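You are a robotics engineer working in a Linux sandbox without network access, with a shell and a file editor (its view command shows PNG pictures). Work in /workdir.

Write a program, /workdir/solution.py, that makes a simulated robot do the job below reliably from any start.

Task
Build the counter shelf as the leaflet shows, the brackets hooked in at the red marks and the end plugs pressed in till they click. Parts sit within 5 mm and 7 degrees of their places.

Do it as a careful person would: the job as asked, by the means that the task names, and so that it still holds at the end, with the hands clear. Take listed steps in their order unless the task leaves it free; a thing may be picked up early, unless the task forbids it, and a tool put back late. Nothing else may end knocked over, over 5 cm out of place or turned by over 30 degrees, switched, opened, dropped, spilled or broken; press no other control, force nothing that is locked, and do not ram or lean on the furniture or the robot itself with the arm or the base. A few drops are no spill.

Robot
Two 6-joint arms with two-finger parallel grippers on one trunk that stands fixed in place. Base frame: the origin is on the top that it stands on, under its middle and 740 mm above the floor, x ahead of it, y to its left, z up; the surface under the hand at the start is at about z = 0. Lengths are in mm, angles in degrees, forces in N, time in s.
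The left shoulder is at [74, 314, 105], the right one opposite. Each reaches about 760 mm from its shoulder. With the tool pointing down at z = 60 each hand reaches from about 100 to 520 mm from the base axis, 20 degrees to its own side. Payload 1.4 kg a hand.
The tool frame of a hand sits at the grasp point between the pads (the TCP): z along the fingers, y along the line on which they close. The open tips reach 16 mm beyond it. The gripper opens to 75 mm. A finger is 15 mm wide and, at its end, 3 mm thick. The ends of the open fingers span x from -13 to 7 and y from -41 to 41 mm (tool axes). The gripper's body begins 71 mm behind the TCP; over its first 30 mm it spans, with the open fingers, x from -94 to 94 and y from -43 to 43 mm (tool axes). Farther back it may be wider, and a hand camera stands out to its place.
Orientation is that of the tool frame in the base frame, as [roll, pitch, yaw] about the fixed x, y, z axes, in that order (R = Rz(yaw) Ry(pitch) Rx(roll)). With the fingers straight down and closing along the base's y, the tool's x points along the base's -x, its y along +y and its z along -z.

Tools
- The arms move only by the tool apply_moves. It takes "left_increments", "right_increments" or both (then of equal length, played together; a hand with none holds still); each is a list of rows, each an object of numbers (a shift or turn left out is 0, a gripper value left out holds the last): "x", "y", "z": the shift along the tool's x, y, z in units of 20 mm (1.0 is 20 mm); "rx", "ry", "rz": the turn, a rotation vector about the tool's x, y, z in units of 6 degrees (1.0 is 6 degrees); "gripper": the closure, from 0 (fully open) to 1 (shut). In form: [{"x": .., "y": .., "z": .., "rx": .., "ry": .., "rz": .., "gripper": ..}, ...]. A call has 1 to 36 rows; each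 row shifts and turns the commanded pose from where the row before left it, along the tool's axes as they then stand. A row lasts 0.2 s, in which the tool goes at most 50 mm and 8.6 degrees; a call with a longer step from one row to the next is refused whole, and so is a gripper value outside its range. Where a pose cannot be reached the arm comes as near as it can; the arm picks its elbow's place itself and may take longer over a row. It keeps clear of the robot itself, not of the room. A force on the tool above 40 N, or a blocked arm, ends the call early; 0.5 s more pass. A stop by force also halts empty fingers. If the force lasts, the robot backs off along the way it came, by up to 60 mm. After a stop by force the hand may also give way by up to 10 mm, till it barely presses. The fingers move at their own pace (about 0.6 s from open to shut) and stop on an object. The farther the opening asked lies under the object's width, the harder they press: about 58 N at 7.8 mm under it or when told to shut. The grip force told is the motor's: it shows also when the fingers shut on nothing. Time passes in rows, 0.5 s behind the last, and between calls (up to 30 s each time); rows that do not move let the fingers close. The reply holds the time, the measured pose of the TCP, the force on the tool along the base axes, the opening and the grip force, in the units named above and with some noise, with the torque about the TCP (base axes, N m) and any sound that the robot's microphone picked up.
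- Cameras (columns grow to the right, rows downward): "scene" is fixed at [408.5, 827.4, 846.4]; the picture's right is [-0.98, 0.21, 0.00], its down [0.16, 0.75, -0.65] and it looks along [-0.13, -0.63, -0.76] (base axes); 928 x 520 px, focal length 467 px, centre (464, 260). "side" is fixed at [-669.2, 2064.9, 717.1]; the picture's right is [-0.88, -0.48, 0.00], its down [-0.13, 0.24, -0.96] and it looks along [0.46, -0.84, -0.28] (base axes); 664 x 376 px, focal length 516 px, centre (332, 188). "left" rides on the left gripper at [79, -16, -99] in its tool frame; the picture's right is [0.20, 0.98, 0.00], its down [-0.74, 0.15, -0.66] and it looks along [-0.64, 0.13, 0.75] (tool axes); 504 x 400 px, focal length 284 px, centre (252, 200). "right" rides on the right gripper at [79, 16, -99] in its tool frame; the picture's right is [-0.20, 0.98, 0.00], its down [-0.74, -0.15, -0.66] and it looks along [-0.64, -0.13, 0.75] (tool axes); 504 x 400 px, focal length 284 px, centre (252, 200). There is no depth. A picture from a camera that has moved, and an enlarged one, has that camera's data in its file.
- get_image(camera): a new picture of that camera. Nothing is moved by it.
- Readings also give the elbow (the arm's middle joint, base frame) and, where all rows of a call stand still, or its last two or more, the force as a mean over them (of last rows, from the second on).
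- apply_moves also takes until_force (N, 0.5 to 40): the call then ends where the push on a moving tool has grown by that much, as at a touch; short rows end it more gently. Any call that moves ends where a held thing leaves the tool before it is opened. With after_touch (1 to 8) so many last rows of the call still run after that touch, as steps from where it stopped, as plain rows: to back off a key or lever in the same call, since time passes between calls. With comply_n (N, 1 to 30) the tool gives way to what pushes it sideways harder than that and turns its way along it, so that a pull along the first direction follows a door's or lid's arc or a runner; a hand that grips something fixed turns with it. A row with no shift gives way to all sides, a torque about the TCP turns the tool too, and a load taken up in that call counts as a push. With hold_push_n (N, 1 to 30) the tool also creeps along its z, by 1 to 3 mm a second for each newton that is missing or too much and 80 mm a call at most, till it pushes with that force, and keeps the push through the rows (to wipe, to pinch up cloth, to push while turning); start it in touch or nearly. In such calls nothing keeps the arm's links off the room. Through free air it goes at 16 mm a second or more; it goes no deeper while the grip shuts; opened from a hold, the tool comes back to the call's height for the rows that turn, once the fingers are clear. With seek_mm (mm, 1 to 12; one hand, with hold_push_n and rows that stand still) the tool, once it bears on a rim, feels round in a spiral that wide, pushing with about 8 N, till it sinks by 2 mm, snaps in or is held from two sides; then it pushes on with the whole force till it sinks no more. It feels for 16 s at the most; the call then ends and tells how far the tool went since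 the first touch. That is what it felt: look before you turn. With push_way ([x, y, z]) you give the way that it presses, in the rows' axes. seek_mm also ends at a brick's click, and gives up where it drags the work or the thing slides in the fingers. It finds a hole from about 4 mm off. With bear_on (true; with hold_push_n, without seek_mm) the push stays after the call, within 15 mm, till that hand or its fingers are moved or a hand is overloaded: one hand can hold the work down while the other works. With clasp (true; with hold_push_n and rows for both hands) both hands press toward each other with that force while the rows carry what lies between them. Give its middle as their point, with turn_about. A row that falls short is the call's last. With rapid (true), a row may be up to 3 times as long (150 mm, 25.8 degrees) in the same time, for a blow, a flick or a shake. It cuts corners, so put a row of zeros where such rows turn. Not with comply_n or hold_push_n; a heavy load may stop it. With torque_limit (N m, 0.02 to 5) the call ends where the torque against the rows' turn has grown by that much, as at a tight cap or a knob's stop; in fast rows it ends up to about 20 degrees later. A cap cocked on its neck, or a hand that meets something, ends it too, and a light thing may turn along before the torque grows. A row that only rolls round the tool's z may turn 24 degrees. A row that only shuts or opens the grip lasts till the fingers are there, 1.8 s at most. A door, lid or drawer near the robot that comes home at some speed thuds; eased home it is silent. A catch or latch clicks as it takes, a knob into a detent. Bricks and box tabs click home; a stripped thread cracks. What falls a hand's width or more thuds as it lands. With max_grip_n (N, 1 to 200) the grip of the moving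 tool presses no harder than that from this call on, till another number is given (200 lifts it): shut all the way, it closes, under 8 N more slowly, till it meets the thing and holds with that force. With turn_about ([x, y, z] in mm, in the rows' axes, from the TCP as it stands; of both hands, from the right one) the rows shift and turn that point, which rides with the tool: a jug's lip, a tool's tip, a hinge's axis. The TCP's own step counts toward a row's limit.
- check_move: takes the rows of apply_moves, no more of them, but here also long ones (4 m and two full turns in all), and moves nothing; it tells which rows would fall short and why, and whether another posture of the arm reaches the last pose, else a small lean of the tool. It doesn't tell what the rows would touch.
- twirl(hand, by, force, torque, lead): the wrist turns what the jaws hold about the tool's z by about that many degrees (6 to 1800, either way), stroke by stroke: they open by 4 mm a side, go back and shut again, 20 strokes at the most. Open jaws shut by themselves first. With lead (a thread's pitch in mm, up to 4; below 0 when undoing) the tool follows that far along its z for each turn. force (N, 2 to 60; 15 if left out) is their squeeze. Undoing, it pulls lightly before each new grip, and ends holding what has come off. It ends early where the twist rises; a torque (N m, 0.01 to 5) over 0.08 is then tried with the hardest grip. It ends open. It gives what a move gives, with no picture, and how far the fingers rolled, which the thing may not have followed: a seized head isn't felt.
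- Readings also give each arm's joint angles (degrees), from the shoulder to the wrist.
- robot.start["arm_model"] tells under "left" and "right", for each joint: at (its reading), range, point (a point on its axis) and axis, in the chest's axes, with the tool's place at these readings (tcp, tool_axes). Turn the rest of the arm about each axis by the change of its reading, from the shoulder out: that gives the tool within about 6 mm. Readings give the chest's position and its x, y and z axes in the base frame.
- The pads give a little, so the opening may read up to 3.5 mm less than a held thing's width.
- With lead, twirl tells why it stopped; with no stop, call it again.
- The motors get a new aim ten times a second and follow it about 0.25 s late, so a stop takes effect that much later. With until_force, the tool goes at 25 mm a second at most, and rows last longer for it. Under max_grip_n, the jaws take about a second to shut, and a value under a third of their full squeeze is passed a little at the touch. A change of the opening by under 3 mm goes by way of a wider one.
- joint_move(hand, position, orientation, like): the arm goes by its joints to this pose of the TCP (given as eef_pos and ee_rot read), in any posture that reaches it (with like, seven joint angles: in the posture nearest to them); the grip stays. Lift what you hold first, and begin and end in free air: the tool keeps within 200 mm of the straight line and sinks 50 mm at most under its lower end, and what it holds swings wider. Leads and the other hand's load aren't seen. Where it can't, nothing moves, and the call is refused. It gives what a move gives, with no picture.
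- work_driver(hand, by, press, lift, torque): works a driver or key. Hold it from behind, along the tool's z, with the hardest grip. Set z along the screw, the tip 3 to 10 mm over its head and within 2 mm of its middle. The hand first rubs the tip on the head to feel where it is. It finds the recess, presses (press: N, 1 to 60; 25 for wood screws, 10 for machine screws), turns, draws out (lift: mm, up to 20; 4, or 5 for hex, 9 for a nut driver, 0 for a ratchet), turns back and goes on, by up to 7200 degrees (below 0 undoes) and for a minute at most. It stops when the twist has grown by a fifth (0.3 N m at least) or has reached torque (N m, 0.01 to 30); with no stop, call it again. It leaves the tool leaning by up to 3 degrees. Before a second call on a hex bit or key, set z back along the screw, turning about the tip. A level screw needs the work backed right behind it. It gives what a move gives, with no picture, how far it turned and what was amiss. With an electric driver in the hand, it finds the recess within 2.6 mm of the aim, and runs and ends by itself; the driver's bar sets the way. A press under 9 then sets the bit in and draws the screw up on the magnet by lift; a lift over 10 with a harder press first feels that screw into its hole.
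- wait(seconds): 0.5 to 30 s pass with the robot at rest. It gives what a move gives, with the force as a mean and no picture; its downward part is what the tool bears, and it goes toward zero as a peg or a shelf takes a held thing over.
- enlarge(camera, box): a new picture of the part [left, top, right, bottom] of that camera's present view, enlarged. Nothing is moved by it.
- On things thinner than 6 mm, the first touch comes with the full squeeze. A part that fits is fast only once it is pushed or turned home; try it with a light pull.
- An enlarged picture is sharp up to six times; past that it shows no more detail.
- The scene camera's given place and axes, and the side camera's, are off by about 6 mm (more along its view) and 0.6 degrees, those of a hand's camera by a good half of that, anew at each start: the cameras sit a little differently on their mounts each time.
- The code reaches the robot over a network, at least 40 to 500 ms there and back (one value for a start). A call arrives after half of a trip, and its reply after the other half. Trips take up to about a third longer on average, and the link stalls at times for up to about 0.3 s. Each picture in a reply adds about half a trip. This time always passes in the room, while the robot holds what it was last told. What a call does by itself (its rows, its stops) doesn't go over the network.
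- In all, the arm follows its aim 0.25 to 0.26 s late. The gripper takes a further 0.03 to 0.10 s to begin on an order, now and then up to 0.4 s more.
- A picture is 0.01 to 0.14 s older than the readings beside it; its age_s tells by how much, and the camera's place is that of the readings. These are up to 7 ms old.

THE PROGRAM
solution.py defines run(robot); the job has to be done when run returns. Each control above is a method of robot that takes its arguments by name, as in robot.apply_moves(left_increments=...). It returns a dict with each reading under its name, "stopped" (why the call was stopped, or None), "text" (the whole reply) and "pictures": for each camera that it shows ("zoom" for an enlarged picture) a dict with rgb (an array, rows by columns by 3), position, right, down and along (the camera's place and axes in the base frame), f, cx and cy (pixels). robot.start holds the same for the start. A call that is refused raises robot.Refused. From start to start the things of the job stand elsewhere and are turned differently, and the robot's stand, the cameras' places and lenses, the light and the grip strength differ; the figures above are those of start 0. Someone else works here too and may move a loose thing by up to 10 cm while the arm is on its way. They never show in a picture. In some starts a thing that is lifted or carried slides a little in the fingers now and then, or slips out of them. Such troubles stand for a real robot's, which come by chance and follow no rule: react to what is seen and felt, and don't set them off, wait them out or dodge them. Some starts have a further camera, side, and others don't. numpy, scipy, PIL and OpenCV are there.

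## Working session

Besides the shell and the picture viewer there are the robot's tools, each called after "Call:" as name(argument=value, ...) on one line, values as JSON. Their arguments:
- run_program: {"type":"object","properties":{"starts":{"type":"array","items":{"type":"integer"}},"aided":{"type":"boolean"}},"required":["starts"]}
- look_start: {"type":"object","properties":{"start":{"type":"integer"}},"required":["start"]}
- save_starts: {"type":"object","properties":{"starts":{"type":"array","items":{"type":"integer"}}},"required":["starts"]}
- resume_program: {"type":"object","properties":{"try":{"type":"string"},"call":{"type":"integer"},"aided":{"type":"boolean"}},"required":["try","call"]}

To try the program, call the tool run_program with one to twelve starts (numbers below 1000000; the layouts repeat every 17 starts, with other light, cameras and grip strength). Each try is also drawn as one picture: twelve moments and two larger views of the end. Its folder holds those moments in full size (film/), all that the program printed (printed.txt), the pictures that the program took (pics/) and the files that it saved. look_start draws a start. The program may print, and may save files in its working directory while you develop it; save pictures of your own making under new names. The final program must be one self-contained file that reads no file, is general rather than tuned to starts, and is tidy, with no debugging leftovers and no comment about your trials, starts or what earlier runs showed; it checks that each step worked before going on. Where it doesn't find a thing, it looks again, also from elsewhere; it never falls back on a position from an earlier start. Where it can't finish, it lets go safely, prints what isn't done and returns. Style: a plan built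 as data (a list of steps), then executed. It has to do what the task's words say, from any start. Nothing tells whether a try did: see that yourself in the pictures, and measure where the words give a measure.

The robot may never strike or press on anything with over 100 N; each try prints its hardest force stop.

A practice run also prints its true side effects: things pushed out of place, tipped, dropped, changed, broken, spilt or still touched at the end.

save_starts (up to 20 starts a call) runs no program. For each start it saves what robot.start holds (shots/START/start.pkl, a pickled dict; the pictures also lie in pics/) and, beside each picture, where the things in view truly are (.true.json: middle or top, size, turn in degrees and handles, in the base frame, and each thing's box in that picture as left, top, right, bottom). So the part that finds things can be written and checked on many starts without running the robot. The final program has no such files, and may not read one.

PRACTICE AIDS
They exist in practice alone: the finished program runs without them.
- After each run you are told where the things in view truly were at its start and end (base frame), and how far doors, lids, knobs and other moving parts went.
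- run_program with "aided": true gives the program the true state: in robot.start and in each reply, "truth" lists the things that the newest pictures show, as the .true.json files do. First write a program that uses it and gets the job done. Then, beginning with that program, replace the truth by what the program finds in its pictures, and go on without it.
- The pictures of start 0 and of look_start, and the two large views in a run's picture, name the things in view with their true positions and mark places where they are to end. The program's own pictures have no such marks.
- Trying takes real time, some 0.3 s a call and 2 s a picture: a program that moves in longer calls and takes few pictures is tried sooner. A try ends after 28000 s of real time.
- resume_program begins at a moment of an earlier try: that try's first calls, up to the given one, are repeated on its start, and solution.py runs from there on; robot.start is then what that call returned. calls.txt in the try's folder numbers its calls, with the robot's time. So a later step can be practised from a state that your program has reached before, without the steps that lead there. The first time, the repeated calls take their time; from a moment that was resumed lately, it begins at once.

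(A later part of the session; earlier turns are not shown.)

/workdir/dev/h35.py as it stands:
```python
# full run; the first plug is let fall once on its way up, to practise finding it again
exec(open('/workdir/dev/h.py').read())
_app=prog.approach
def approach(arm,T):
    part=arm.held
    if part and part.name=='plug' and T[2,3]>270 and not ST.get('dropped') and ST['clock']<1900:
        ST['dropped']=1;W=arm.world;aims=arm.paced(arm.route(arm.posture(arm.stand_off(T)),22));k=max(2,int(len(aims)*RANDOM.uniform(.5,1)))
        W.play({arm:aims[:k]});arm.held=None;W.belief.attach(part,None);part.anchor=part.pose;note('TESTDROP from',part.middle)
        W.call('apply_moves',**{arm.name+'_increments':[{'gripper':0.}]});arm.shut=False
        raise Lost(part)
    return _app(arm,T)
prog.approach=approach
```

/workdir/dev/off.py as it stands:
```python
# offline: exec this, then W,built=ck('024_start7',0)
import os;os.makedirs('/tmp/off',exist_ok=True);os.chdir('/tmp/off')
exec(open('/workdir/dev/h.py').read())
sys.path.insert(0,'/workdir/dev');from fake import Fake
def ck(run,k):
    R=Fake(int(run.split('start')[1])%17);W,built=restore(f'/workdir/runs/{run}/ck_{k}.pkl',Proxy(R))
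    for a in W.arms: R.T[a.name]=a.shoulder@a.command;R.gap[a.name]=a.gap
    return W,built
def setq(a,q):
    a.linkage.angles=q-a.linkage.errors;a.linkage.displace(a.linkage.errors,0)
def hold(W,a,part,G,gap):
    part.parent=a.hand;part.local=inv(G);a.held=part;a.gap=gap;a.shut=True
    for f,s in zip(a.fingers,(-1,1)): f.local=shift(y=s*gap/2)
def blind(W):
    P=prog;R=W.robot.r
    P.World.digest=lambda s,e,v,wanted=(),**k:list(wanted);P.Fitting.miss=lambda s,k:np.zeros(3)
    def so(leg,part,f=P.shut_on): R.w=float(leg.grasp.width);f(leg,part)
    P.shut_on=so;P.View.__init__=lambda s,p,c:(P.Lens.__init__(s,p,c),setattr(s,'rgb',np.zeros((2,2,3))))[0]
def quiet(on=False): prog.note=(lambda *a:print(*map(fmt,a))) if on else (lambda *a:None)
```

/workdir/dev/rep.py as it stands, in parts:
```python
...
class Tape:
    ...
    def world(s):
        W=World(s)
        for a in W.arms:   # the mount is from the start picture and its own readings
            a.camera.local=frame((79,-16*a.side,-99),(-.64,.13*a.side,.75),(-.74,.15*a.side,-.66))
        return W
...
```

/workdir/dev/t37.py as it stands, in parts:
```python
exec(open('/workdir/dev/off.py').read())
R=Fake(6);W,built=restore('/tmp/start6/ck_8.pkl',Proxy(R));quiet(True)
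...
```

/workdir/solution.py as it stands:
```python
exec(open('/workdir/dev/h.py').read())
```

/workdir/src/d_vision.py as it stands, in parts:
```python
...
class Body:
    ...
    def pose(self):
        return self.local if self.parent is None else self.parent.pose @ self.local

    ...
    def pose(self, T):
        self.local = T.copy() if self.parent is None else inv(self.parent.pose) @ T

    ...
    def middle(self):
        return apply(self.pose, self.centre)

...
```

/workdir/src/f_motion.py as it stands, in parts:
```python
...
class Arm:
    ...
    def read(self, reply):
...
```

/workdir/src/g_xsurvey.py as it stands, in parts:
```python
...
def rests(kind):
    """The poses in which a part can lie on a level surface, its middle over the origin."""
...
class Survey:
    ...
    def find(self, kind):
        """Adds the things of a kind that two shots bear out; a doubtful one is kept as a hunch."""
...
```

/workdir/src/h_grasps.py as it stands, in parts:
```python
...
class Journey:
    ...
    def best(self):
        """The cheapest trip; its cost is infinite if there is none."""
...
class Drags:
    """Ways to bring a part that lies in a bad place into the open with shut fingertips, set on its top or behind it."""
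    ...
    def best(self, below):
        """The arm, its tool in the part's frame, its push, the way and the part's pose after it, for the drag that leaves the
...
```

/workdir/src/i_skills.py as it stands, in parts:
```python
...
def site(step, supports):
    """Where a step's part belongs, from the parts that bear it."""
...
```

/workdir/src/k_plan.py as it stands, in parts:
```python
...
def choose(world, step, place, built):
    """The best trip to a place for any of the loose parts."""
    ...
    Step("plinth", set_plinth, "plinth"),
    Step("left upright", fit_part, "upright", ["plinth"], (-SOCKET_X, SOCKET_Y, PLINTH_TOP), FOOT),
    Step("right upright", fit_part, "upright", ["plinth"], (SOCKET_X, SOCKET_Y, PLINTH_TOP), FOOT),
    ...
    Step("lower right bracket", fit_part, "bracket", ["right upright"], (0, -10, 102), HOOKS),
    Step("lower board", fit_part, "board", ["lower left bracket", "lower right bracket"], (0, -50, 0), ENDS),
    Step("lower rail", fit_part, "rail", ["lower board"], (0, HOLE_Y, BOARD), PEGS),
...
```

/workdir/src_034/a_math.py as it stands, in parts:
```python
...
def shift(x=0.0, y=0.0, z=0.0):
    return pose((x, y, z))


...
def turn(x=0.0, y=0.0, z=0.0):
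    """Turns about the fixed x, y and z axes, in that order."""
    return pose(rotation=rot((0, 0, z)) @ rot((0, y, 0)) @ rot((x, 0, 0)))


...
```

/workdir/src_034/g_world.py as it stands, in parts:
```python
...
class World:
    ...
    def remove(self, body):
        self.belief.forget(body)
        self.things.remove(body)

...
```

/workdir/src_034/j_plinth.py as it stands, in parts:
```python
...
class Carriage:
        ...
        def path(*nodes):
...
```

```bash
cd /workdir && export OMP_NUM_THREADS=1 && python3 - <<'E'
import sys;sys.path.insert(0,'/workdir/dev');from rp import rep
rep('h_gr','3 * self.costs, np.inf), 12 + 4 * self.world.setbacks):','3 * self.costs, np.inf), 50):')
E
cat > dev/t38.py <<'E'
# offline: a plug under the lower board, and the feel-in / close survey code paths
exec(open('/workdir/dev/off.py').read())
W,built=ck('034_start142',11);quiet(True)
p=[b for b in W.find('plug')];W.remove(p[1]);p=p[0];step=PLAN[11];place=site(step,[built['left upright']])
print(built['plinth'].middle,built['lower board'].middle)
for n in range(6):
    r=rests('plug')[n%len(rests('plug'))];p.pose=shift(274+20*(n%3),51,17.5)@turn(z=67*n)@r;W.setbacks=1;t=time.time()
    quiet();trip=choose(W,step,place,built);d=Drags(W,p).best(trip.taking-.7) if trip.taking>2.15 else None
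    print(n,p.middle.round(),p.pose[2,:3].round(1),round(trip.cost,1),round(trip.taking,1),len(trip.legs),d and ((p.pose@d[1])[:3,2].round(1),d[3].round()),round(time.time()-t))
E
python3 dev/t38.py & (python3 dev/fk2.py 2; tail -2 /tmp/start2/log.txt); wait
```

```text
[318.24  22.41  34.5 ] [312.13  22.6  120.04]
0 [274.  51.  30.] [0. 0. 1.] 1.9 0.7 2 None 2
1 [294.  51.  30.] [1. 0. 0.] inf inf 0 (array([ 0.5, -0. , -0.8]), array([-116.,    0.,    0.])) 5
2 [314.  51.  30.] [0.9 0.  0.4] inf inf 0 (array([ 0.7, -0.2, -0.6]), array([-156.,   90.,    0.])) 8
3 [274.  51.  27.] [0. 1. 0.] inf inf 0 (array([ 0.4, -0.3, -0.8]), array([-128.,  -47.,    0.])) 4
4 [294.  51.  27.] [0.  0.9 0.4] inf inf 0 (array([ 0.7,  0.3, -0.6]), array([-105.,   38.,    0.])) 6
5 [314.  51.  29.] [ 0.  0. -1.] inf inf 0 (array([ 0.7,  0.2, -0.7]), array([-132., -111.,    0.])) 7
The shelf is built.
time 1374.6000000000008
 1373 c1041     mv r 13 lag [-0.0 -0.0 0.1 0.3 -0.0 0.0] F [0.6 1.0 0.0]
 1375 c1045 END cpu 32.09 MB 262
```

```bash
cd /workdir && cp -r src src_035 && echo "exec(open('/workdir/dev/h35.py').read())" > solution.py
```

```text
(no output)
```

Call:
run_program(starts=[153,154,155,156,158,159,160,162,163,164,166,168])

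```text
start 153: the program ran to its end; ended at 3002 s after 1507 calls; force stops 0; side effects: none; picture: runs/035_start153/film.png
truly, at the start (base frame, mm): shelf plinth middle [273.0, 176.0, 35.0], turned -91.0 degrees; slotted upright middle [381.0, 430.0, 28.0], turned -90.0 degrees; hook bracket middle [313.0, 483.0, 35.0], turned -90.0 degrees; hook bracket middle [468.0, 483.0, 35.0], turned -90.0 degrees; shelf board middle [381.0, 589.0, 56.0], turned -180.0 degrees; front rail middle [344.0, 556.0, 14.0], turned -177.0 degrees; slotted upright middle [378.0, -95.0, 28.0], turned -89.0 degrees; hook bracket middle [310.0, -148.0, 35.0], turned -89.0 degrees; hook bracket middle [465.0, -147.0, 35.0], turned -89.0 degrees; shelf board middle [377.0, -254.0, 56.0], turned 0.0 degrees; front rail middle [399.0, -197.0, 24.0], turned 1.0 degrees; end plug middle [115.0, 515.0, 12.0], turned -132.0 degrees; end plug middle [81.0, -97.0, 12.0], turned 3.0 degrees; shelf parts tray middle [379.0, -173.0, 21.0], turned -89.0 degrees; shelf parts tray middle [381.0, 508.0, 21.0], turned -90.0 degrees; teal t-shirt middle [161.0, -569.0, 44.0], its own corners (two of the hem, then the upper outer ends) [[173.0, -638.0, 1.0], [169.0, -428.0, 9.0], [222.0, -515.0, 1.0], [212.0, -554.0, 1.0]], the middle of its top edge [234.0, -499.0, 1.0], 14% lying open
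truly, at the end (base frame, mm): shelf plinth middle [322.0, 117.0, 35.0], turned -90.0 degrees; slotted upright middle [375.0, -3.0, 158.0], turned -90.0 degrees; hook bracket middle [318.0, 238.0, 98.0], turned -90.0 degrees; hook bracket middle [316.0, 236.0, 226.0], turned -90.0 degrees; shelf board middle [316.0, 116.0, 120.0], turned -91.0 degrees; front rail middle [272.0, 114.0, 260.0], turned 89.0 degrees; slotted upright middle [375.0, 237.0, 158.0], turned -90.0 degrees; hook bracket middle [317.0, -4.0, 98.0], turned -90.0 degrees; hook bracket middle [315.0, -3.0, 226.0], turned -90.0 degrees; shelf board middle [312.0, 115.0, 247.0], turned -90.0 degrees; front rail middle [277.0, 118.0, 132.0], turned 90.0 degrees; end plug middle [374.0, 237.0, 300.0], turned 90.0 degrees; end plug middle [413.0, 208.0, 29.0], turned 180.0 degrees; shelf parts tray middle [379.0, 497.0, 21.0], turned -92.0 degrees; counter shelf leaflet middle [511.0, 170.0, 133.0], turned -90.0 degrees; shelf parts tray middle [379.0, -173.0, 21.0], turned -89.0 degrees
/workdir/src/d_vision.py:167: RuntimeWarning: overflow encountered in multiply
  maps[k] = np.minimum(3 * cv2.distanceTransform(blank, cv2.DIST_L2, 3) + 0.5, 255)

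start 154: the program ran to its end; ended at 2749 s after 1476 calls; force stops 0; side effects: none; picture: runs/035_start154/film.png
truly, at the start (base frame, mm): shelf plinth middle [221.0, 68.0, 35.0], turned 95.0 degrees; slotted upright middle [381.0, 330.0, 28.0], turned -90.0 degrees; hook bracket middle [313.0, 383.0, 35.0], turned -90.0 degrees; hook bracket middle [576.0, 446.0, 7.0], turned -23.0 degrees; shelf board middle [381.0, 490.0, 56.0], turned 180.0 degrees; front rail middle [401.0, 433.0, 24.0], turned 0.0 degrees; slotted upright middle [381.0, -190.0, 28.0], turned -90.0 degrees; hook bracket middle [313.0, -243.0, 35.0], turned -90.0 degrees; hook bracket middle [468.0, -243.0, 35.0], turned -90.0 degrees; shelf board middle [381.0, -350.0, 56.0], turned 0.0 degrees; front rail middle [401.0, -293.0, 24.0], turned 0.0 degrees; end plug middle [384.0, 586.0, 12.0], turned -165.0 degrees; end plug middle [376.0, -422.0, 12.0], turned 41.0 degrees; shelf parts tray middle [381.0, -268.0, 21.0], turned -90.0 degrees; shelf parts tray middle [381.0, 408.0, 21.0], turned -90.0 degrees; counter shelf leaflet middle [509.0, 72.0, 133.0], turned -89.0 degrees
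truly, at the end (base frame, mm): shelf plinth middle [324.0, 25.0, 35.0], turned -90.0 degrees; slotted upright middle [378.0, 144.0, 158.0], turned -90.0 degrees; hook bracket middle [320.0, 146.0, 98.0], turned -90.0 degrees; hook bracket middle [317.0, -95.0, 226.0], turned -90.0 degrees; shelf board middle [316.0, 27.0, 247.0], turned -90.0 degrees; front rail middle [276.0, 26.0, 260.0], turned -90.0 degrees; slotted upright middle [377.0, -96.0, 158.0], turned -90.0 degrees; hook bracket middle [319.0, -96.0, 98.0], turned -90.0 degrees; hook bracket middle [318.0, 145.0, 226.0], turned -90.0 degrees; shelf board middle [318.0, 22.0, 120.0], turned -90.0 degrees; front rail middle [279.0, 22.0, 132.0], turned 90.0 degrees; end plug middle [376.0, 144.0, 300.0], turned 89.0 degrees; end plug middle [162.0, -392.0, 12.0], turned 62.0 degrees; shelf parts tray middle [381.0, 408.0, 21.0], turned -90.0 degrees; shelf parts tray middle [381.0, -268.0, 21.0], turned -90.0 degrees; teal t-shirt middle [161.0, -669.0, 44.0], its own corners (two of the hem, then the upper outer ends) [[173.0, -738.0, 1.0], [169.0, -528.0, 9.0], [222.0, -615.0, 1.0], [212.0, -654.0, 1.0]], the middle of its top edge [234.0, -599.0, 1.0], 14% lying open
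truly, parts that move: door lever turns from 0 (shut) to 40 (open) degrees: -0 at the start, -0 to -0 on the way, -0 at the end
/workdir/src/d_vision.py:167: RuntimeWarning: overflow encountered in multiply
  maps[k] = np.minimum(3 * cv2.distanceTransform(blank, cv2.DIST_L2, 3) + 0.5, 255)
Not done: right plug.

start 155: the program ran to its end; ended at 2300 s after 1437 calls; force stops 0; side effects: none; picture: runs/035_start155/film.png
truly, at the start (base frame, mm): shelf plinth middle [241.0, 71.0, 35.0], turned -70.0 degrees; slotted upright middle [381.0, 330.0, 28.0], turned -90.0 degrees; hook bracket middle [313.0, 383.0, 35.0], turned -90.0 degrees; hook bracket middle [468.0, 383.0, 35.0], turned -90.0 degrees; shelf board middle [381.0, 490.0, 56.0], turned -180.0 degrees; front rail middle [401.0, 433.0, 24.0], turned 0.0 degrees; slotted upright middle [381.0, -190.0, 28.0], turned -90.0 degrees; hook bracket middle [303.0, -238.0, 33.0], turned 74.0 degrees; hook bracket middle [484.0, -243.0, 21.0], turned 90.0 degrees; shelf board middle [381.0, -350.0, 56.0], turned 0.0 degrees; front rail middle [401.0, -293.0, 24.0], turned 0.0 degrees; end plug middle [297.0, 581.0, 12.0], turned 74.0 degrees; end plug middle [104.0, -189.0, 12.0], turned -43.0 degrees; shelf parts tray middle [381.0, -268.0, 21.0], turned -90.0 degrees; shelf parts tray middle [381.0, 408.0, 21.0], turned -90.0 degrees; counter shelf leaflet middle [511.0, 70.0, 133.0], turned -90.0 degrees
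truly, at the end (base frame, mm): shelf plinth middle [318.0, 21.0, 35.0], turned -91.0 degrees; slotted upright middle [373.0, 140.0, 158.0], turned -91.0 degrees; hook bracket middle [315.0, 142.0, 98.0], turned -91.0 degrees; hook bracket middle [313.0, -99.0, 98.0], turned -91.0 degrees; shelf board middle [310.0, 22.0, 247.0], turned -91.0 degrees; front rail middle [271.0, 23.0, 260.0], turned -91.0 degrees; slotted upright middle [371.0, -100.0, 158.0], turned -91.0 degrees; hook bracket middle [314.0, 141.0, 226.0], turned -91.0 degrees; hook bracket middle [311.0, -98.0, 226.0], turned -91.0 degrees; shelf board middle [311.0, 23.0, 119.0], turned -91.0 degrees; front rail middle [272.0, 23.0, 132.0], turned 89.0 degrees; end plug middle [316.0, -107.0, 266.0], turned -86.0 degrees; end plug middle [371.0, 140.0, 300.0], turned 89.0 degrees; shelf parts tray middle [381.0, 408.0, 21.0], turned -90.0 degrees; shelf parts tray middle [381.0, -268.0, 21.0], turned -90.0 degrees; teal t-shirt middle [161.0, -669.0, 44.0], its own corners (two of the hem, then the upper outer ends) [[173.0, -738.0, 1.0], [169.0, -528.0, 9.0], [222.0, -615.0, 1.0], [212.0, -654.0, 1.0]], the middle of its top edge [234.0, -599.0, 1.0], 14% lying open
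The right plug is in, but no click was heard.
The shelf is built.

start 156: the program ran to its end; ended at 2213 s after 1230 calls; force stops 0; side effects: none; picture: runs/035_start156/film.png
truly, at the start (base frame, mm): shelf plinth middle [303.0, 22.0, 35.0], turned -93.0 degrees; slotted upright middle [381.0, 280.0, 28.0], turned -90.0 degrees; hook bracket middle [313.0, 333.0, 35.0], turned -90.0 degrees; hook bracket middle [468.0, 333.0, 35.0], turned -90.0 degrees; shelf board middle [381.0, 440.0, 56.0], turned -180.0 degrees; front rail middle [401.0, 383.0, 24.0], turned 0.0 degrees; slotted upright middle [386.0, -245.0, 28.0], turned -92.0 degrees; hook bracket middle [316.0, -296.0, 35.0], turned -92.0 degrees; hook bracket middle [449.0, -288.0, 32.0], turned 82.0 degrees; shelf board middle [380.0, -405.0, 56.0], turned -2.0 degrees; front rail middle [354.0, -467.0, 6.0], turned 171.0 degrees; end plug middle [246.0, 387.0, 20.0], turned -90.0 degrees; end plug middle [276.0, -335.0, 20.0], turned -22.0 degrees; shelf parts tray middle [383.0, -323.0, 21.0], turned -92.0 degrees; shelf parts tray middle [381.0, 358.0, 21.0], turned -90.0 degrees; counter shelf leaflet middle [511.0, 20.0, 133.0], turned -90.0 degrees
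truly, at the end (base frame, mm): shelf plinth middle [321.0, -3.0, 35.0], turned -91.0 degrees; slotted upright middle [378.0, 115.0, 158.0], turned -91.0 degrees; hook bracket middle [320.0, 117.0, 98.0], turned -91.0 degrees; hook bracket middle [318.0, 116.0, 226.0], turned -91.0 degrees; shelf board middle [316.0, -3.0, 120.0], turned -92.0 degrees; front rail middle [278.0, -3.0, 132.0], turned -92.0 degrees; slotted upright middle [372.0, -125.0, 158.0], turned -91.0 degrees; hook bracket middle [314.0, -124.0, 98.0], turned -91.0 degrees; hook bracket middle [313.0, -124.0, 226.0], turned -91.0 degrees; shelf board middle [312.0, -4.0, 247.0], turned -91.0 degrees; front rail middle [274.0, -3.0, 260.0], turned 89.0 degrees; end plug middle [370.0, -125.0, 300.0], turned -90.0 degrees; end plug middle [376.0, 115.0, 300.0], turned 88.0 degrees; shelf parts tray middle [383.0, -323.0, 21.0], turned -92.0 degrees; shelf parts tray middle [381.0, 358.0, 21.0], turned -90.0 degrees
The shelf is built.

start 158: the program ran to its end; ended at 2424 s after 1361 calls; force stops 0; side effects: none; picture: runs/035_start158/film.png
truly, at the start (base frame, mm): shelf plinth middle [250.0, 97.0, 35.0], turned 79.0 degrees; slotted upright middle [382.0, 336.0, 28.0], turned -92.0 degrees; hook bracket middle [315.0, 391.0, 35.0], turned -92.0 degrees; hook bracket middle [581.0, 406.0, 13.0], turned -177.0 degrees; shelf board middle [387.0, 495.0, 56.0], turned 178.0 degrees; front rail middle [405.0, 438.0, 24.0], turned -2.0 degrees; slotted upright middle [381.0, -190.0, 28.0], turned -90.0 degrees; hook bracket middle [313.0, -243.0, 35.0], turned -90.0 degrees; hook bracket middle [586.0, -236.0, 7.0], turned 7.0 degrees; shelf board middle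 [381.0, -350.0, 56.0], turned 0.0 degrees; front rail middle [401.0, -293.0, 24.0], turned 0.0 degrees; end plug middle [250.0, 447.0, 20.0], turned -92.0 degrees; end plug middle [353.0, -413.0, 12.0], turned 166.0 degrees; shelf parts tray middle [381.0, -268.0, 21.0], turned -90.0 degrees; shelf parts tray middle [384.0, 414.0, 21.0], turned -92.0 degrees; counter shelf leaflet middle [511.0, 70.0, 133.0], turned -90.0 degrees
truly, at the end (base frame, mm): shelf plinth middle [317.0, 30.0, 35.0], turned -90.0 degrees; slotted upright middle [370.0, 151.0, 158.0], turned -90.0 degrees; hook bracket middle [313.0, 151.0, 98.0], turned -90.0 degrees; hook bracket middle [311.0, 149.0, 226.0], turned -90.0 degrees; shelf board middle [310.0, 31.0, 119.0], turned -90.0 degrees; front rail middle [269.0, 29.0, 260.0], turned -90.0 degrees; slotted upright middle [371.0, -89.0, 158.0], turned -90.0 degrees; hook bracket middle [313.0, -90.0, 98.0], turned -90.0 degrees; hook bracket middle [311.0, -90.0, 226.0], turned -90.0 degrees; shelf board middle [308.0, 29.0, 247.0], turned -90.0 degrees; front rail middle [271.0, 31.0, 132.0], turned 90.0 degrees; end plug middle [369.0, 151.0, 300.0], turned 89.0 degrees; end plug middle [369.0, -89.0, 300.0], turned 91.0 degrees; shelf parts tray middle [384.0, 414.0, 21.0], turned -92.0 degrees; shelf parts tray middle [380.0, -306.0, 21.0], turned -93.0 degrees; teal t-shirt middle [161.0, -669.0, 44.0], its own corners (two of the hem, then the upper outer ends) [[173.0, -738.0, 1.0], [169.0, -528.0, 9.0], [222.0, -615.0, 1.0], [212.0, -654.0, 1.0]], the middle of its top edge [234.0, -599.0, 1.0], 14% lying open
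The shelf is built.

start 159: the program ran to its end; ended at 3003 s after 1401 calls; force stops 0; side effects: none; picture: runs/035_start159/film.png
truly, at the start (base frame, mm): shelf plinth middle [273.0, 39.0, 35.0], turned 102.0 degrees; slotted upright middle [381.0, 330.0, 28.0], turned -90.0 degrees; hook bracket middle [313.0, 383.0, 35.0], turned -90.0 degrees; hook bracket middle [603.0, 403.0, 7.0], turned 4.0 degrees; shelf board middle [381.0, 490.0, 56.0], turned 180.0 degrees; front rail middle [401.0, 433.0, 24.0], turned 0.0 degrees; slotted upright middle [381.0, -190.0, 28.0], turned -90.0 degrees; hook bracket middle [313.0, -243.0, 35.0], turned -90.0 degrees; hook bracket middle [468.0, -243.0, 35.0], turned -90.0 degrees; shelf board middle [381.0, -350.0, 56.0], turned 0.0 degrees; front rail middle [467.0, -417.0, 6.0], turned -173.0 degrees; end plug middle [322.0, 540.0, 12.0], turned 69.0 degrees; end plug middle [264.0, -310.0, 20.0], turned 142.0 degrees; shelf parts tray middle [381.0, -268.0, 21.0], turned -90.0 degrees; shelf parts tray middle [381.0, 408.0, 21.0], turned -90.0 degrees; counter shelf leaflet middle [508.0, 73.0, 133.0], turned -90.0 degrees
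truly, at the end (base frame, mm): shelf plinth middle [323.0, 24.0, 35.0], turned -90.0 degrees; slotted upright middle [376.0, 144.0, 158.0], turned -90.0 degrees; hook bracket middle [318.0, 143.0, 98.0], turned -90.0 degrees; hook bracket middle [316.0, 142.0, 226.0], turned -90.0 degrees; shelf board middle [317.0, 20.0, 120.0], turned -90.0 degrees; front rail middle [278.0, 19.0, 132.0], turned -90.0 degrees; slotted upright middle [377.0, -96.0, 158.0], turned -90.0 degrees; hook bracket middle [319.0, -98.0, 98.0], turned -90.0 degrees; hook bracket middle [509.0, -97.0, 10.0], turned -108.0 degrees; shelf board middle [381.0, -350.0, 56.0], turned 0.0 degrees; front rail middle [467.0, -417.0, 6.0], turned -173.0 degrees; end plug middle [322.0, 540.0, 12.0], turned 69.0 degrees; end plug middle [264.0, -310.0, 20.0], turned 142.0 degrees; shelf parts tray middle [381.0, -268.0, 21.0], turned -90.0 degrees; teal t-shirt middle [161.0, -669.0, 44.0], its own corners (two of the hem, then the upper outer ends) [[173.0, -738.0, 1.0], [169.0, -528.0, 9.0], [222.0, -615.0, 1.0], [212.0, -654.0, 1.0]], the middle of its top edge [234.0, -599.0, 1.0], 14% lying open; shelf parts tray middle [381.0, 408.0, 21.0], turned -90.0 degrees
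truly, parts that move: door lever turns from 0 (shut) to 40 (open) degrees: -0 at the start, -0 to -0 on the way, -0 at the end

start 160: the program ran to its end; ended at 2864 s after 1450 calls; force stops 0; side effects: none; picture: runs/035_start160/film.png
truly, at the start (base frame, mm): shelf plinth middle [296.0, 70.0, 35.0], turned -90.0 degrees; slotted upright middle [381.0, 330.0, 28.0], turned -90.0 degrees; hook bracket middle [313.0, 383.0, 35.0], turned -90.0 degrees; hook bracket middle [468.0, 383.0, 35.0], turned -90.0 degrees; shelf board middle [381.0, 490.0, 56.0], turned -180.0 degrees; front rail middle [401.0, 433.0, 24.0], turned 0.0 degrees; slotted upright middle [379.0, -201.0, 28.0], turned -90.0 degrees; hook bracket middle [353.0, -127.0, 7.0], turned -30.0 degrees; hook bracket middle [466.0, -254.0, 35.0], turned -90.0 degrees; shelf board middle [379.0, -361.0, 56.0], turned 0.0 degrees; front rail middle [399.0, -304.0, 24.0], turned 0.0 degrees; end plug middle [147.0, 396.0, 12.0], turned 160.0 degrees; end plug middle [244.0, -308.0, 20.0], turned -90.0 degrees; shelf parts tray middle [379.0, -279.0, 21.0], turned -90.0 degrees; shelf parts tray middle [381.0, 408.0, 21.0], turned -90.0 degrees; counter shelf leaflet middle [512.0, 70.0, 133.0], turned -90.0 degrees
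truly, at the end (base frame, mm): shelf plinth middle [296.0, 70.0, 35.0], turned -90.0 degrees; slotted upright middle [349.0, 190.0, 158.0], turned -90.0 degrees; hook bracket middle [292.0, 191.0, 98.0], turned -90.0 degrees; hook bracket middle [290.0, 191.0, 226.0], turned -90.0 degrees; shelf board middle [291.0, 69.0, 120.0], turned -90.0 degrees; front rail middle [252.0, 70.0, 132.0], turned -91.0 degrees; slotted upright middle [350.0, -50.0, 158.0], turned -90.0 degrees; hook bracket middle [290.0, -49.0, 226.0], turned -90.0 degrees; hook bracket middle [292.0, -51.0, 98.0], turned -90.0 degrees; shelf board middle [288.0, 69.0, 247.0], turned -90.0 degrees; front rail middle [249.0, 69.0, 260.0], turned 90.0 degrees; end plug middle [347.0, 190.0, 300.0], turned 91.0 degrees; end plug middle [348.0, -50.0, 300.0], turned 91.0 degrees; shelf parts tray middle [381.0, 408.0, 21.0], turned -90.0 degrees; shelf parts tray middle [379.0, -279.0, 21.0], turned -90.0 degrees; teal t-shirt middle [161.0, -665.0, 41.0], its own corners (two of the hem, then the upper outer ends) [[173.0, -738.0, 1.0], [172.0, -528.0, 9.0], [225.0, -619.0, 1.0], [212.0, -654.0, 1.0]], the middle of its top edge [241.0, -601.0, 2.0], 13% lying open
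The shelf is built.

start 162: the program ran to its end; ended at 2857 s after 1518 calls; force stops 0; side effects: none; picture: runs/035_start162/film.png
truly, at the start (base frame, mm): shelf plinth middle [294.0, 151.0, 35.0], turned -91.0 degrees; slotted upright middle [381.0, 380.0, 28.0], turned -90.0 degrees; hook bracket middle [313.0, 433.0, 35.0], turned -90.0 degrees; hook bracket middle [468.0, 433.0, 35.0], turned -90.0 degrees; shelf board middle [381.0, 540.0, 56.0], turned -180.0 degrees; front rail middle [401.0, 483.0, 24.0], turned 0.0 degrees; slotted upright middle [381.0, -140.0, 28.0], turned -90.0 degrees; hook bracket middle [313.0, -193.0, 35.0], turned -90.0 degrees; hook bracket middle [468.0, -193.0, 35.0], turned -90.0 degrees; shelf board middle [381.0, -300.0, 56.0], turned 0.0 degrees; front rail middle [378.0, -384.0, 6.0], turned -161.0 degrees; end plug middle [238.0, 584.0, 12.0], turned -25.0 degrees; end plug middle [148.0, -229.0, 12.0], turned -107.0 degrees; shelf parts tray middle [381.0, -218.0, 21.0], turned -90.0 degrees; shelf parts tray middle [381.0, 458.0, 21.0], turned -90.0 degrees; teal t-shirt middle [161.0, -619.0, 44.0], its own corners (two of the hem, then the upper outer ends) [[173.0, -688.0, 1.0], [169.0, -478.0, 9.0], [222.0, -565.0, 1.0], [212.0, -604.0, 1.0]], the middle of its top edge [234.0, -549.0, 1.0], 14% lying open
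truly, at the end (base frame, mm): shelf plinth middle [319.0, 69.0, 35.0], turned -90.0 degrees; slotted upright middle [373.0, 189.0, 158.0], turned -90.0 degrees; hook bracket middle [315.0, 190.0, 98.0], turned -90.0 degrees; hook bracket middle [312.0, -52.0, 226.0], turned -90.0 degrees; shelf board middle [310.0, 71.0, 247.0], turned -90.0 degrees; front rail middle [275.0, 70.0, 132.0], turned -91.0 degrees; slotted upright middle [372.0, -51.0, 158.0], turned -90.0 degrees; hook bracket middle [314.0, -52.0, 98.0], turned -90.0 degrees; hook bracket middle [313.0, 190.0, 226.0], turned -90.0 degrees; shelf board middle [314.0, 69.0, 120.0], turned -91.0 degrees; front rail middle [270.0, 71.0, 260.0], turned -90.0 degrees; end plug middle [519.0, 271.0, 13.0], turned -73.0 degrees; end plug middle [371.0, 189.0, 302.0], turned 89.0 degrees; shelf parts tray middle [381.0, 459.0, 21.0], turned -90.0 degrees; teal t-shirt middle [161.0, -619.0, 44.0], its own corners (two of the hem, then the upper outer ends) [[173.0, -688.0, 1.0], [169.0, -478.0, 9.0], [222.0, -565.0, 1.0], [212.0, -604.0, 1.0]], the middle of its top edge [234.0, -549.0, 1.0], 14% lying open; shelf parts tray middle [411.0, -326.0, 21.0], turned -114.0 degrees
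Not done: right plug.

start 163: the simulator could not run this start; take another

start 164: the program ran to its end; ended at 1777 s after 1107 calls; force stops 0; side effects: none; picture: runs/035_start164/film.png
truly, at the start (base frame, mm): shelf plinth middle [239.0, 8.0, 35.0], turned 64.0 degrees; slotted upright middle [381.0, 280.0, 28.0], turned -90.0 degrees; hook bracket middle [313.0, 333.0, 35.0], turned -90.0 degrees; hook bracket middle [468.0, 333.0, 35.0], turned -90.0 degrees; shelf board middle [381.0, 440.0, 56.0], turned -180.0 degrees; front rail middle [441.0, 489.0, 6.0], turned 178.0 degrees; slotted upright middle [374.0, -272.0, 28.0], turned -96.0 degrees; hook bracket middle [301.0, -317.0, 35.0], turned -96.0 degrees; hook bracket middle [455.0, -334.0, 35.0], turned -96.0 degrees; shelf board middle [357.0, -430.0, 56.0], turned -6.0 degrees; front rail middle [421.0, -410.0, 19.0], turned 172.0 degrees; end plug middle [291.0, 552.0, 12.0], turned -94.0 degrees; end plug middle [265.0, -356.0, 20.0], turned -86.0 degrees; shelf parts tray middle [381.0, 358.0, 21.0], turned -90.0 degrees; shelf parts tray middle [366.0, -349.0, 21.0], turned -96.0 degrees; counter shelf leaflet middle [518.0, 7.0, 133.0], turned -88.0 degrees
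truly, at the end (base frame, mm): shelf plinth middle [313.0, 3.0, 35.0], turned -89.0 degrees; slotted upright middle [365.0, 123.0, 158.0], turned -89.0 degrees; hook bracket middle [307.0, 123.0, 98.0], turned -89.0 degrees; hook bracket middle [306.0, 124.0, 226.0], turned -89.0 degrees; shelf board middle [303.0, 6.0, 247.0], turned -90.0 degrees; front rail middle [266.0, 5.0, 132.0], turned 91.0 degrees; slotted upright middle [368.0, -117.0, 158.0], turned -89.0 degrees; hook bracket middle [310.0, -117.0, 98.0], turned -89.0 degrees; hook bracket middle [308.0, -117.0, 226.0], turned -89.0 degrees; shelf board middle [304.0, 5.0, 119.0], turned -89.0 degrees; front rail middle [265.0, 5.0, 260.0], turned 90.0 degrees; end plug middle [366.0, -117.0, 300.0], turned 91.0 degrees; end plug middle [363.0, 124.0, 302.0], turned -90.0 degrees; shelf parts tray middle [381.0, 358.0, 21.0], turned -90.0 degrees; shelf parts tray middle [366.0, -349.0, 21.0], turned -96.0 degrees
The shelf is built.

start 166: the program ran to its end; ended at 2933 s after 1568 calls; force stops 0; side effects: none; picture: runs/035_start166/film.png
truly, at the start (base frame, mm): shelf plinth middle [232.0, -39.0, 35.0], turned 112.0 degrees; slotted upright middle [387.0, 232.0, 28.0], turned -89.0 degrees; hook bracket middle [318.0, 283.0, 35.0], turned -89.0 degrees; hook bracket middle [473.0, 287.0, 35.0], turned -89.0 degrees; shelf board middle [383.0, 391.0, 56.0], turned -179.0 degrees; front rail middle [405.0, 335.0, 24.0], turned 1.0 degrees; slotted upright middle [381.0, -290.0, 28.0], turned -90.0 degrees; hook bracket middle [313.0, -343.0, 35.0], turned -90.0 degrees; hook bracket middle [468.0, -343.0, 35.0], turned -90.0 degrees; shelf board middle [381.0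, -450.0, 56.0], turned 0.0 degrees; front rail middle [229.0, -377.0, 23.0], turned -177.0 degrees; end plug middle [144.0, 246.0, 12.0], turned -40.0 degrees; end plug middle [204.0, -517.0, 12.0], turned -24.0 degrees; shelf parts tray middle [385.0, 310.0, 21.0], turned -89.0 degrees; shelf parts tray middle [381.0, -368.0, 21.0], turned -90.0 degrees; counter shelf leaflet middle [511.0, -30.0, 133.0], turned -90.0 degrees
truly, at the end (base frame, mm): shelf plinth middle [321.0, 1.0, 35.0], turned -90.0 degrees; slotted upright middle [374.0, 121.0, 158.0], turned -90.0 degrees; hook bracket middle [317.0, 121.0, 98.0], turned -90.0 degrees; hook bracket middle [315.0, 121.0, 226.0], turned -90.0 degrees; shelf board middle [311.0, -1.0, 247.0], turned -90.0 degrees; front rail middle [273.0, -1.0, 132.0], turned -90.0 degrees; slotted upright middle [375.0, -119.0, 158.0], turned -90.0 degrees; hook bracket middle [317.0, -119.0, 98.0], turned -90.0 degrees; hook bracket middle [315.0, -119.0, 226.0], turned -90.0 degrees; shelf board middle [312.0, -1.0, 119.0], turned -90.0 degrees; front rail middle [273.0, 0.0, 260.0], turned 90.0 degrees; end plug middle [373.0, -117.0, 302.0], turned 88.0 degrees; end plug middle [372.0, 121.0, 300.0], turned 91.0 degrees; shelf parts tray middle [381.0, -368.0, 21.0], turned -90.0 degrees; shelf parts tray middle [385.0, 311.0, 21.0], turned -89.0 degrees
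The shelf is built.

start 168: the simulator could not run this start; take another
```

```bash
cd /workdir; for s in 153 154 155 162; do echo "## $s"; grep "=====\|SURVEY\|why\|drag\|Error\|STOPPED\|TESTDROP\|feel" runs/035_start$s/log.txt | grep -v "===== .* 0$" | sed "s/stopped in row.*hand): //; s/; the commanded.*//; s/'//g" | cut -c1-130; done
```

```text
## 153
   97 c41 SURVEY rounds 5 missing [] cpu 50.65
  236 c109 STOPPED apply_moves the held thing left the tool
  236 c109    why Lost [upright] [fit_part, fetch, take, hand_over, approach, approach, go, play, play, send, call]
  249 c121 ===== left upright 1
  260 c129 SURVEY rounds 2 missing [] cpu 17.81
  578 c332 feel [-2.1 0.3 -1.9 0.1 0.3 -0.5] [1.1 -1.1 -1.5]
 1281 c845 ===== upper rail 1
 1429 c949 TESTDROP from [374.7 241.6 331.2]
 1430 c950    why Lost [plug] [fit_part, run, approach]
 1436 c956 ===== left plug 1
 1504 c980 SURVEY rounds 5 missing [] cpu 40.97
 1594 c1018    why Lost [plug] [fit_part, fetch, take, pick, reach_for]
 1604 c1024 ===== left plug 2
 1617 c1032 SURVEY rounds 2 missing [] cpu 10.02
 1838 c1171    why Lost [plug] [fit_part, fetch, take, pick, reach_for]
 1843 c1177 ===== right plug 1
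 1991 c1217 SURVEY rounds 9 missing [] cpu 123.42
 2022 c1221    why Lost [plug] [fit_part, fetch]
 2036 c1225 ===== right plug 2
 2222 c1274 SURVEY rounds 10 missing [] cpu 137.76
 2250 c1278    why Lost [plug] [fit_part, fetch]
 2263 c1282 ===== right plug 3
 2435 c1330 SURVEY rounds 10 missing [plug] cpu 129.91
 2469 c1334    why Failed [] []
 2470 c1338 ===== right plug 4
 2602 c1384 SURVEY rounds 7 missing [] cpu 102.19
 2635 c1391    why Lost [plug] [fit_part, fetch, take, pick, reach_for]
 2640 c1397 ===== right plug 5
 2818 c1445 SURVEY rounds 10 missing [plug] cpu 138.16
 2849 c1449    why Failed [] []
 2850 c1453 ===== right plug 6
 2952 c1492 SURVEY rounds 7 missing [] cpu 64.58
 2974 c1496    why Lost [plug] [fit_part, fetch]
 2987 c1500 ===== right plug 7
 3002 c1507    why TimeoutError [] [<genexpr>, do_step, do_step, complete, complete, look_from_near, shoot, view, call, f]
TimeoutError: cap
TimeoutError: cap
## 154
  131 c55 SURVEY rounds 6 missing [] cpu 83.51
  982 c676 ===== upper right bracket 1
 1079 c750 ===== upper board 1
 1278 c908 TESTDROP from [274.1 11.6 339.4]
 1279 c909    why Lost [plug] [fit_part, run, approach]
 1284 c915 ===== left plug 1
 1393 c959 SURVEY rounds 10 missing [plug] cpu 88.55
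 1733 c1122 SURVEY rounds 10 missing [] cpu 124.31
 1762 c1126    why Lost [plug] [fit_part, fetch]
 1775 c1130 ===== right plug 1
 1968 c1188 SURVEY rounds 10 missing [plug] cpu 133.27
 1993 c1192    why Failed [] []
 1994 c1196 ===== right plug 2
 2134 c1262 SURVEY rounds 10 missing [plug] cpu 101.43
 2154 c1266    why Failed [] []
 2155 c1270 ===== right plug 3
 2327 c1323 SURVEY rounds 10 missing [plug] cpu 133.76
 2356 c1327    why Failed [] []
 2357 c1331 ===== right plug 4
 2515 c1397 SURVEY rounds 10 missing [plug] cpu 123.51
 2538 c1401    why Failed [] []
 2540 c1405 ===== right plug 5
 2714 c1464 SURVEY rounds 10 missing [plug] cpu 138.19
 2746 c1468    why Failed [] []
## 155
  113 c48 SURVEY rounds 5 missing [] cpu 64.79
  442 c264 feel [-5.9 0.2 -2.2 0.4 0.8 -0.9] [0.1 -1.3 -0.3]
 1009 c719    why Lost [rail] [fit_part, fetch, take, pick, reach_for]
 1014 c725 ===== upper rail 1
 1037 c741 SURVEY rounds 3 missing [] cpu 9.24
 1155 c836 ===== left plug 1
 1160 c838 TESTDROP from [394.5 197.8 344.3]
 1161 c839    why Lost [plug] [fit_part, run, approach]
 1166 c845 ===== left plug 2
 1250 c880 SURVEY rounds 6 missing [] cpu 68.87
 1288 c888    why Lost [plug] [fit_part, fetch, take, pick, reach_for]
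 1297 c894 ===== left plug 3
 1307 c902 SURVEY rounds 2 missing [] cpu 5.96
 1494 c1034    why Lost [plug] [fit_part, fetch, take, pick, grip, shut_on]
 1500 c1040 ===== right plug 1
 1610 c1081 SURVEY rounds 6 missing [] cpu 77.95
 1639 c1085 drag left [-0.1 -0.5 -0.8] [386.2 210.3 12.6] [0.1 0.0 -4.0] [-36.8 36.8 0.0]
 1670 c1099    why Lost [plug] [fit_part, fetch]
 1676 c1105 ===== right plug 2
 1740 c1133 SURVEY rounds 5 missing [] cpu 48.78
 1761 c1137 drag left [0.2 -0.5 -0.8] [386.2 210.4 12.4] [0.0 -0.0 -4.0] [-16.0 27.7 0.0]
 1790 c1151    why Lost [plug] [fit_part, fetch]
 1796 c1157 ===== right plug 3
 1869 c1188 SURVEY rounds 5 missing [] cpu 59.86
 1897 c1192 drag left [-0.0 -0.4 -0.9] [386.6 210.5 12.3] [0.0 -0.0 -4.0] [-20.6 24.5 0.0]
 1927 c1206    why Lost [plug] [fit_part, fetch]
 1933 c1212 ===== right plug 4
 1993 c1240 SURVEY rounds 5 missing [] cpu 49.17
 2016 c1244 drag left [0.0 -0.2 -1.0] [386.7 210.5 12.1] [-0.0 0.0 -0.0] [-18.6 39.9 0.0]
 2049 c1258    why Lost [plug] [fit_part, fetch]
 2055 c1264 ===== right plug 5
 2064 c1272 SURVEY rounds 2 missing [] cpu 10.50
 2175 c1328 ===== right plug 6
## 162
  117 c49 SURVEY rounds 5 missing [] cpu 88.90
  801 c504 STOPPED apply_moves the held thing left the tool
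  801 c504    why Lost [bracket] [fit_part, run, approach, approach, go, play, play, send, call]
  814 c516 ===== upper left bracket 1
  824 c524 SURVEY rounds 2 missing [] cpu 8.86
  837 c526 drag right [0.4 0.0 -0.9] [467.4 -191.6 34.7] [0.0 -0.0 -0.0] [62.9 -172.9 0.0]
  879 c540    why Lost [bracket] [fit_part, fetch]
  884 c546 ===== upper left bracket 2
  941 c570 SURVEY rounds 4 missing [] cpu 36.84
 1122 c687 ===== upper right bracket 1
 1229 c769 ===== upper board 1
 1302 c824    why Lost [rail] [fit_part, fetch, take, pick, reach_for]
 1307 c830 ===== upper rail 1
 1320 c838 SURVEY rounds 2 missing [] cpu 4.51
 1357 c858    why Lost [rail] [fit_part, fetch, take, pick, grip, shut_on]
 1362 c864 ===== upper rail 2
 1373 c872 SURVEY rounds 2 missing [] cpu 4.22
 1412 c892    why Lost [rail] [fit_part, fetch, take, pick, grip, shut_on]
 1417 c898 ===== upper rail 3
 1429 c906 SURVEY rounds 2 missing [] cpu 3.48
 1617 c1032 TESTDROP from [408.3 426.8 231.1]
 1618 c1033    why Lost [plug] [fit_part, run, approach]
 1623 c1039 ===== left plug 1
 1777 c1088 SURVEY rounds 10 missing [plug] cpu 127.85
 2044 c1224 SURVEY rounds 10 missing [plug] cpu 90.81
 2066 c1226    why Failed [] []
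 2067 c1230 ===== right plug 1
 2183 c1282 SURVEY rounds 10 missing [plug] cpu 85.69
 2207 c1284    why Failed [] []
 2208 c1288 ===== right plug 2
 2342 c1331 SURVEY rounds 10 missing [plug] cpu 118.44
 2370 c1333    why Failed [] []
 2371 c1337 ===== right plug 3
 2512 c1390 SURVEY rounds 10 missing [plug] cpu 101.13
 2527 c1392    why Failed [] []
 2528 c1396 ===== right plug 4
 2645 c1441 SURVEY rounds 9 missing [] cpu 101.39
 2675 c1443 drag left [-0.0 -0.1 -1.0] [419.9 319.4 11.4] [0.0 -0.0 -4.0] [-61.8 -16.6 0.0]
 2706 c1457    why Lost [plug] [fit_part, fetch]
 2713 c1463 ===== right plug 5
 2829 c1506 SURVEY rounds 10 missing [plug] cpu 88.25
 2851 c1510    why Failed [] []
```

```bash
cd /workdir && for s in 156 158 159 160 164 166; do echo "## $s"; grep "=====\|SURVEY\|why\|drag\|Error\|STOPPED\|TESTDROP\|feel" runs/035_start$s/log.txt | grep -v "===== .* [0-9]*$" | sed "s/stopped in row.*hand): //; s/; the commanded.*//; s/'//g; s/fit_part, //; s/missing//" | cut -c1-110; done
```

```text
## 156
  106 c42 SURVEY rounds 4  [] cpu 59.59
  970 c554 STOPPED apply_moves the held thing left the tool
  970 c554    why Lost [bracket] [fetch, take, pick, glide, play, play, send, call]
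  996 c574 SURVEY rounds 2  [] cpu 7.43
 1171 c672    why Lost [bracket] [run, approach, approach, go, play, play, send, call]
 1174 c675 STOPPED apply_moves the held thing left the tool
 1200 c692 SURVEY rounds 2  [] cpu 10.10
 1648 c952 TESTDROP from [366.4 100.1 335.7]
 1650 c953    why Lost [plug] [run, approach]
 1701 c978 SURVEY rounds 4  [] cpu 33.95
 1956 c1105    why Lost [plug] [fetch]
 1998 c1127 SURVEY rounds 3  [] cpu 17.17
 2029 c1132    why Lost [plug] [fetch, take, pick, reach_for]
 2081 c1155 SURVEY rounds 3  [] cpu 19.03
## 158
  131 c49 SURVEY rounds 5  [] cpu 79.64
  417 c182 feel [0.1 1.5 7.6 -0.9 -1.3 0.5] [1.2 -0.9 -2.4]
  483 c223 STOPPED apply_moves the held thing left the tool
  483 c223    why Lost [upright] [fetch, take, pick, glide, play, play, send, call]
  509 c243 SURVEY rounds 2  [] cpu 12.03
  598 c290 feel [1.3 0.3 12.1 0.8 -1.2 -1.0] [1.7 1.0 -4.3]
 1389 c799 STOPPED apply_moves the held thing left the tool
 1389 c799    why Lost [board] [run, approach, approach, go, play, play, send, call]
 1416 c819 SURVEY rounds 2  [] cpu 10.17
 1432 c821 drag right [0.1 -0.1 -1.0] [390.8 -290.8 37.2] [0.0 0.0 -0.0] [70.9 12.5 0.0]
 1462 c833    why Lost [board] [fetch]
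 1481 c847 SURVEY rounds 2  [] cpu 9.75
 1494 c849 drag right [0.3 0.0 -1.0] [455.4 -296.7 37.6] [-0.0 -0.0 -0.0] [-7.2 -27.0 0.0]
 1520 c861    why Lost [board] [fetch]
 1624 c904 SURVEY rounds 7  [] cpu 77.24
 1650 c908 drag right [0.1 0.2 -1.0] [454.3 -300.6 33.8] [-0.0 -0.0 -0.0] [-3.5 -39.8 0.0]
 1677 c920    why Lost [board] [fetch]
 1707 c938 SURVEY rounds 3  [] cpu 23.54
 1942 c1069 STOPPED apply_moves the held thing left the tool
 1942 c1069    why Lost [rail] [run, approach, approach, go, play, play, send, call]
 1968 c1089 SURVEY rounds 2  [] cpu 6.19
 2100 c1170    why Lost [plug] [fetch, take, pick, reach_for]
 2146 c1192 SURVEY rounds 3  [] cpu 18.54
## 159
  141 c56 SURVEY rounds 6  [] cpu 83.04
  616 c351 feel [-6.2 2.7 -1.6 0.4 0.7 -0.6] [-0.2 -1.1 -0.7]
  711 c412 feel [-5.2 0.5 -16.2 0.8 2.5 -0.3] [-3.9 0.6 4.9]
  805 c476 feel [-14.1 -0.3 -5.4 -1.8 5.8 0.1] [3.5 3.5 5.8]
  810 c482    why Barred [] [run, push_in, back_out, glide, line, within_range]
  959 c579 feel [-6.9 1.9 -0.1 0.3 2.2 -0.3] [-1.0 0.4 0.1]
 1354 c886 STOPPED apply_moves the held thing left the tool
 1354 c886    why Lost [bracket] [fetch, take, hand_over, approach, approach, go, play, play, send, call]
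 1544 c942 SURVEY rounds 10  [bracket] cpu 144.98
 1577 c946 drag left [0.4 0.1 -0.9] [603.7 402.9 4.9] [0.0 -0.0 -4.0] [-15.9 -1.4 0.0]
 1603 c960    why Lost [bracket] [fetch]
 1768 c1016 SURVEY rounds 7  [] cpu 115.12
 1961 c1123    why Lost [bracket] [fetch]
 2123 c1167 SURVEY rounds 10  [] cpu 119.50
 2150 c1169    why Lost [bracket] [fetch]
 2365 c1222 SURVEY rounds 10  [bracket] cpu 160.86
 2399 c1226    why Failed [] []
 2582 c1291 SURVEY rounds 10  [bracket] cpu 130.29
 2607 c1295    why Failed [] []
 2825 c1347 SURVEY rounds 10  [bracket] cpu 177.54
 2856 c1351    why Failed [] []
 3003 c1401    why TimeoutError [] [<genexpr>, do_step, do_step, complete, complete, look_from_near, shoot, vi
TimeoutError: cap
TimeoutError: cap
## 160
   88 c38 SURVEY rounds 4  [] cpu 45.94
  526 c324    why Barred [] [run, prepare, line_up, hover, glide, play, play]
  676 c415 drag right [0.5 -0.2 -0.8] [399.3 -303.3 24.4] [-0.0 0.1 -4.0] [-28.0 0.0 0.0]
  707 c429    why Lost [rail] [fetch]
  739 c447 SURVEY rounds 3  [] cpu 10.50
  758 c455    why Lost [rail] [fetch, take, pick, reach_for]
  804 c481 SURVEY rounds 4  [] cpu 13.24
 1349 c840 TESTDROP from [253.3 15.5 367.9]
 1350 c841    why Lost [plug] [run, approach]
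 1414 c867 SURVEY rounds 4  [] cpu 28.76
 1599 c971    why Lost [plug] [fetch, take, pick, reach_for]
 1672 c1005 SURVEY rounds 5  [] cpu 42.38
 1711 c1012    why Lost [plug] [fetch, take, pick, reach_for]
 1764 c1038 SURVEY rounds 4  [] cpu 31.28
 1811 c1049    why Lost [plug] [fetch, take, pick, reach_for]
 1862 c1076 SURVEY rounds 4  [] cpu 26.41
 1895 c1083    why Lost [plug] [fetch, take, pick, reach_for]
 1988 c1122 SURVEY rounds 6  [] cpu 58.56
 2022 c1127    why Lost [plug] [fetch, take, pick, reach_for]
 2116 c1166 SURVEY rounds 6  [] cpu 60.04
 2157 c1173    why Lost [plug] [fetch, take, pick, reach_for]
 2241 c1212 SURVEY rounds 5  [] cpu 52.79
 2284 c1219    why Lost [plug] [fetch, take, pick, reach_for]
 2422 c1266 SURVEY rounds 8  [] cpu 82.81
 2460 c1273    why Lost [plug] [fetch, take, pick, reach_for]
 2585 c1315 SURVEY rounds 8  [] cpu 87.92
 2691 c1347    why Lost [plug] [fetch]
 2745 c1375 SURVEY rounds 4  [] cpu 39.14
## 164
   84 c38 SURVEY rounds 4  [] cpu 40.68
 1193 c752 STOPPED apply_moves the held thing left the tool
 1193 c752    why Lost [rail] [fetch, take, hand_over, approach, approach, go, play, play, send, call]
 1226 c777 SURVEY rounds 3  [] cpu 9.12
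 1382 c872 TESTDROP from [433.8 335.6 230.1]
 1384 c873    why Lost [plug] [run, approach]
 1400 c887 SURVEY rounds 2  [] cpu 8.19
 1438 c904 STOPPED apply_moves the held thing left the tool
 1438 c904    why Lost [plug] [fetch, take, put_down, approach, approach, go, play, play, send, call]
 1480 c932 SURVEY rounds 3  [] cpu 16.69
## 166
  100 c39 SURVEY rounds 4  [] cpu 48.43
 1146 c603 feel [-5.8 0.4 -1.4 -0.3 0.7 -0.7] [-0.6 -1.0 0.3]
 1526 c824 feel [-0.3 0.6 0.1 0.0 -0.6 0.2] [1.1 0.6 2.7]
 1665 c891 TESTDROP from [321.4 62.3 344.7]
 1666 c892    why Lost [plug] [run, approach]
 1719 c914 SURVEY rounds 3  [] cpu 19.40
 1953 c1033    why Lost [plug] [fetch, take, pick, grip, shut_on]
 1987 c1053 SURVEY rounds 2  [] cpu 6.20
 2000 c1055 drag left [0.1 0.5 -0.9] [119.7 255.0 12.1] [-0.0 0.0 -4.0] [11.8 -67.0 0.0]
 2035 c1068    why Lost [plug] [fetch]
 2061 c1086 SURVEY rounds 2  [] cpu 8.87
 2076 c1090 drag left [-0.0 0.3 -0.9] [116.5 237.7 10.0] [-0.0 0.0 -4.0] [18.1 -102.4 0.0]
 2116 c1105    why Lost [plug] [fetch]
 2148 c1125 SURVEY rounds 2  [] cpu 8.70
 2163 c1129 drag left [-0.0 0.3 -1.0] [120.5 235.2 9.8] [-0.1 -1.6 -3.7] [9.8 -111.6 0.0]
 2204 c1146    why Lost [plug] [fetch]
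 2257 c1171 SURVEY rounds 3  [] cpu 19.11
 2477 c1281 feel [-4.2 3.2 -0.4 -0.5 0.5 0.3] [-1.2 0.1 3.6]
 2574 c1339 feel [-4.7 4.0 -0.1 -0.5 0.5 0.4] [-0.6 1.4 4.2]
 2666 c1397 feel [-3.0 1.6 -0.3 -0.6 -0.1 0.2] [0.1 1.6 4.7]
 2761 c1458 feel [-2.7 3.2 -0.3 -0.3 0.2 0.3] [1.0 0.7 5.2]
 2772 c1466    why Failed [] [run]
 2871 c1524 feel [-1.5 2.4 8.3 0.1 -1.5 0.2] [0.4 0.6 2.2]
```

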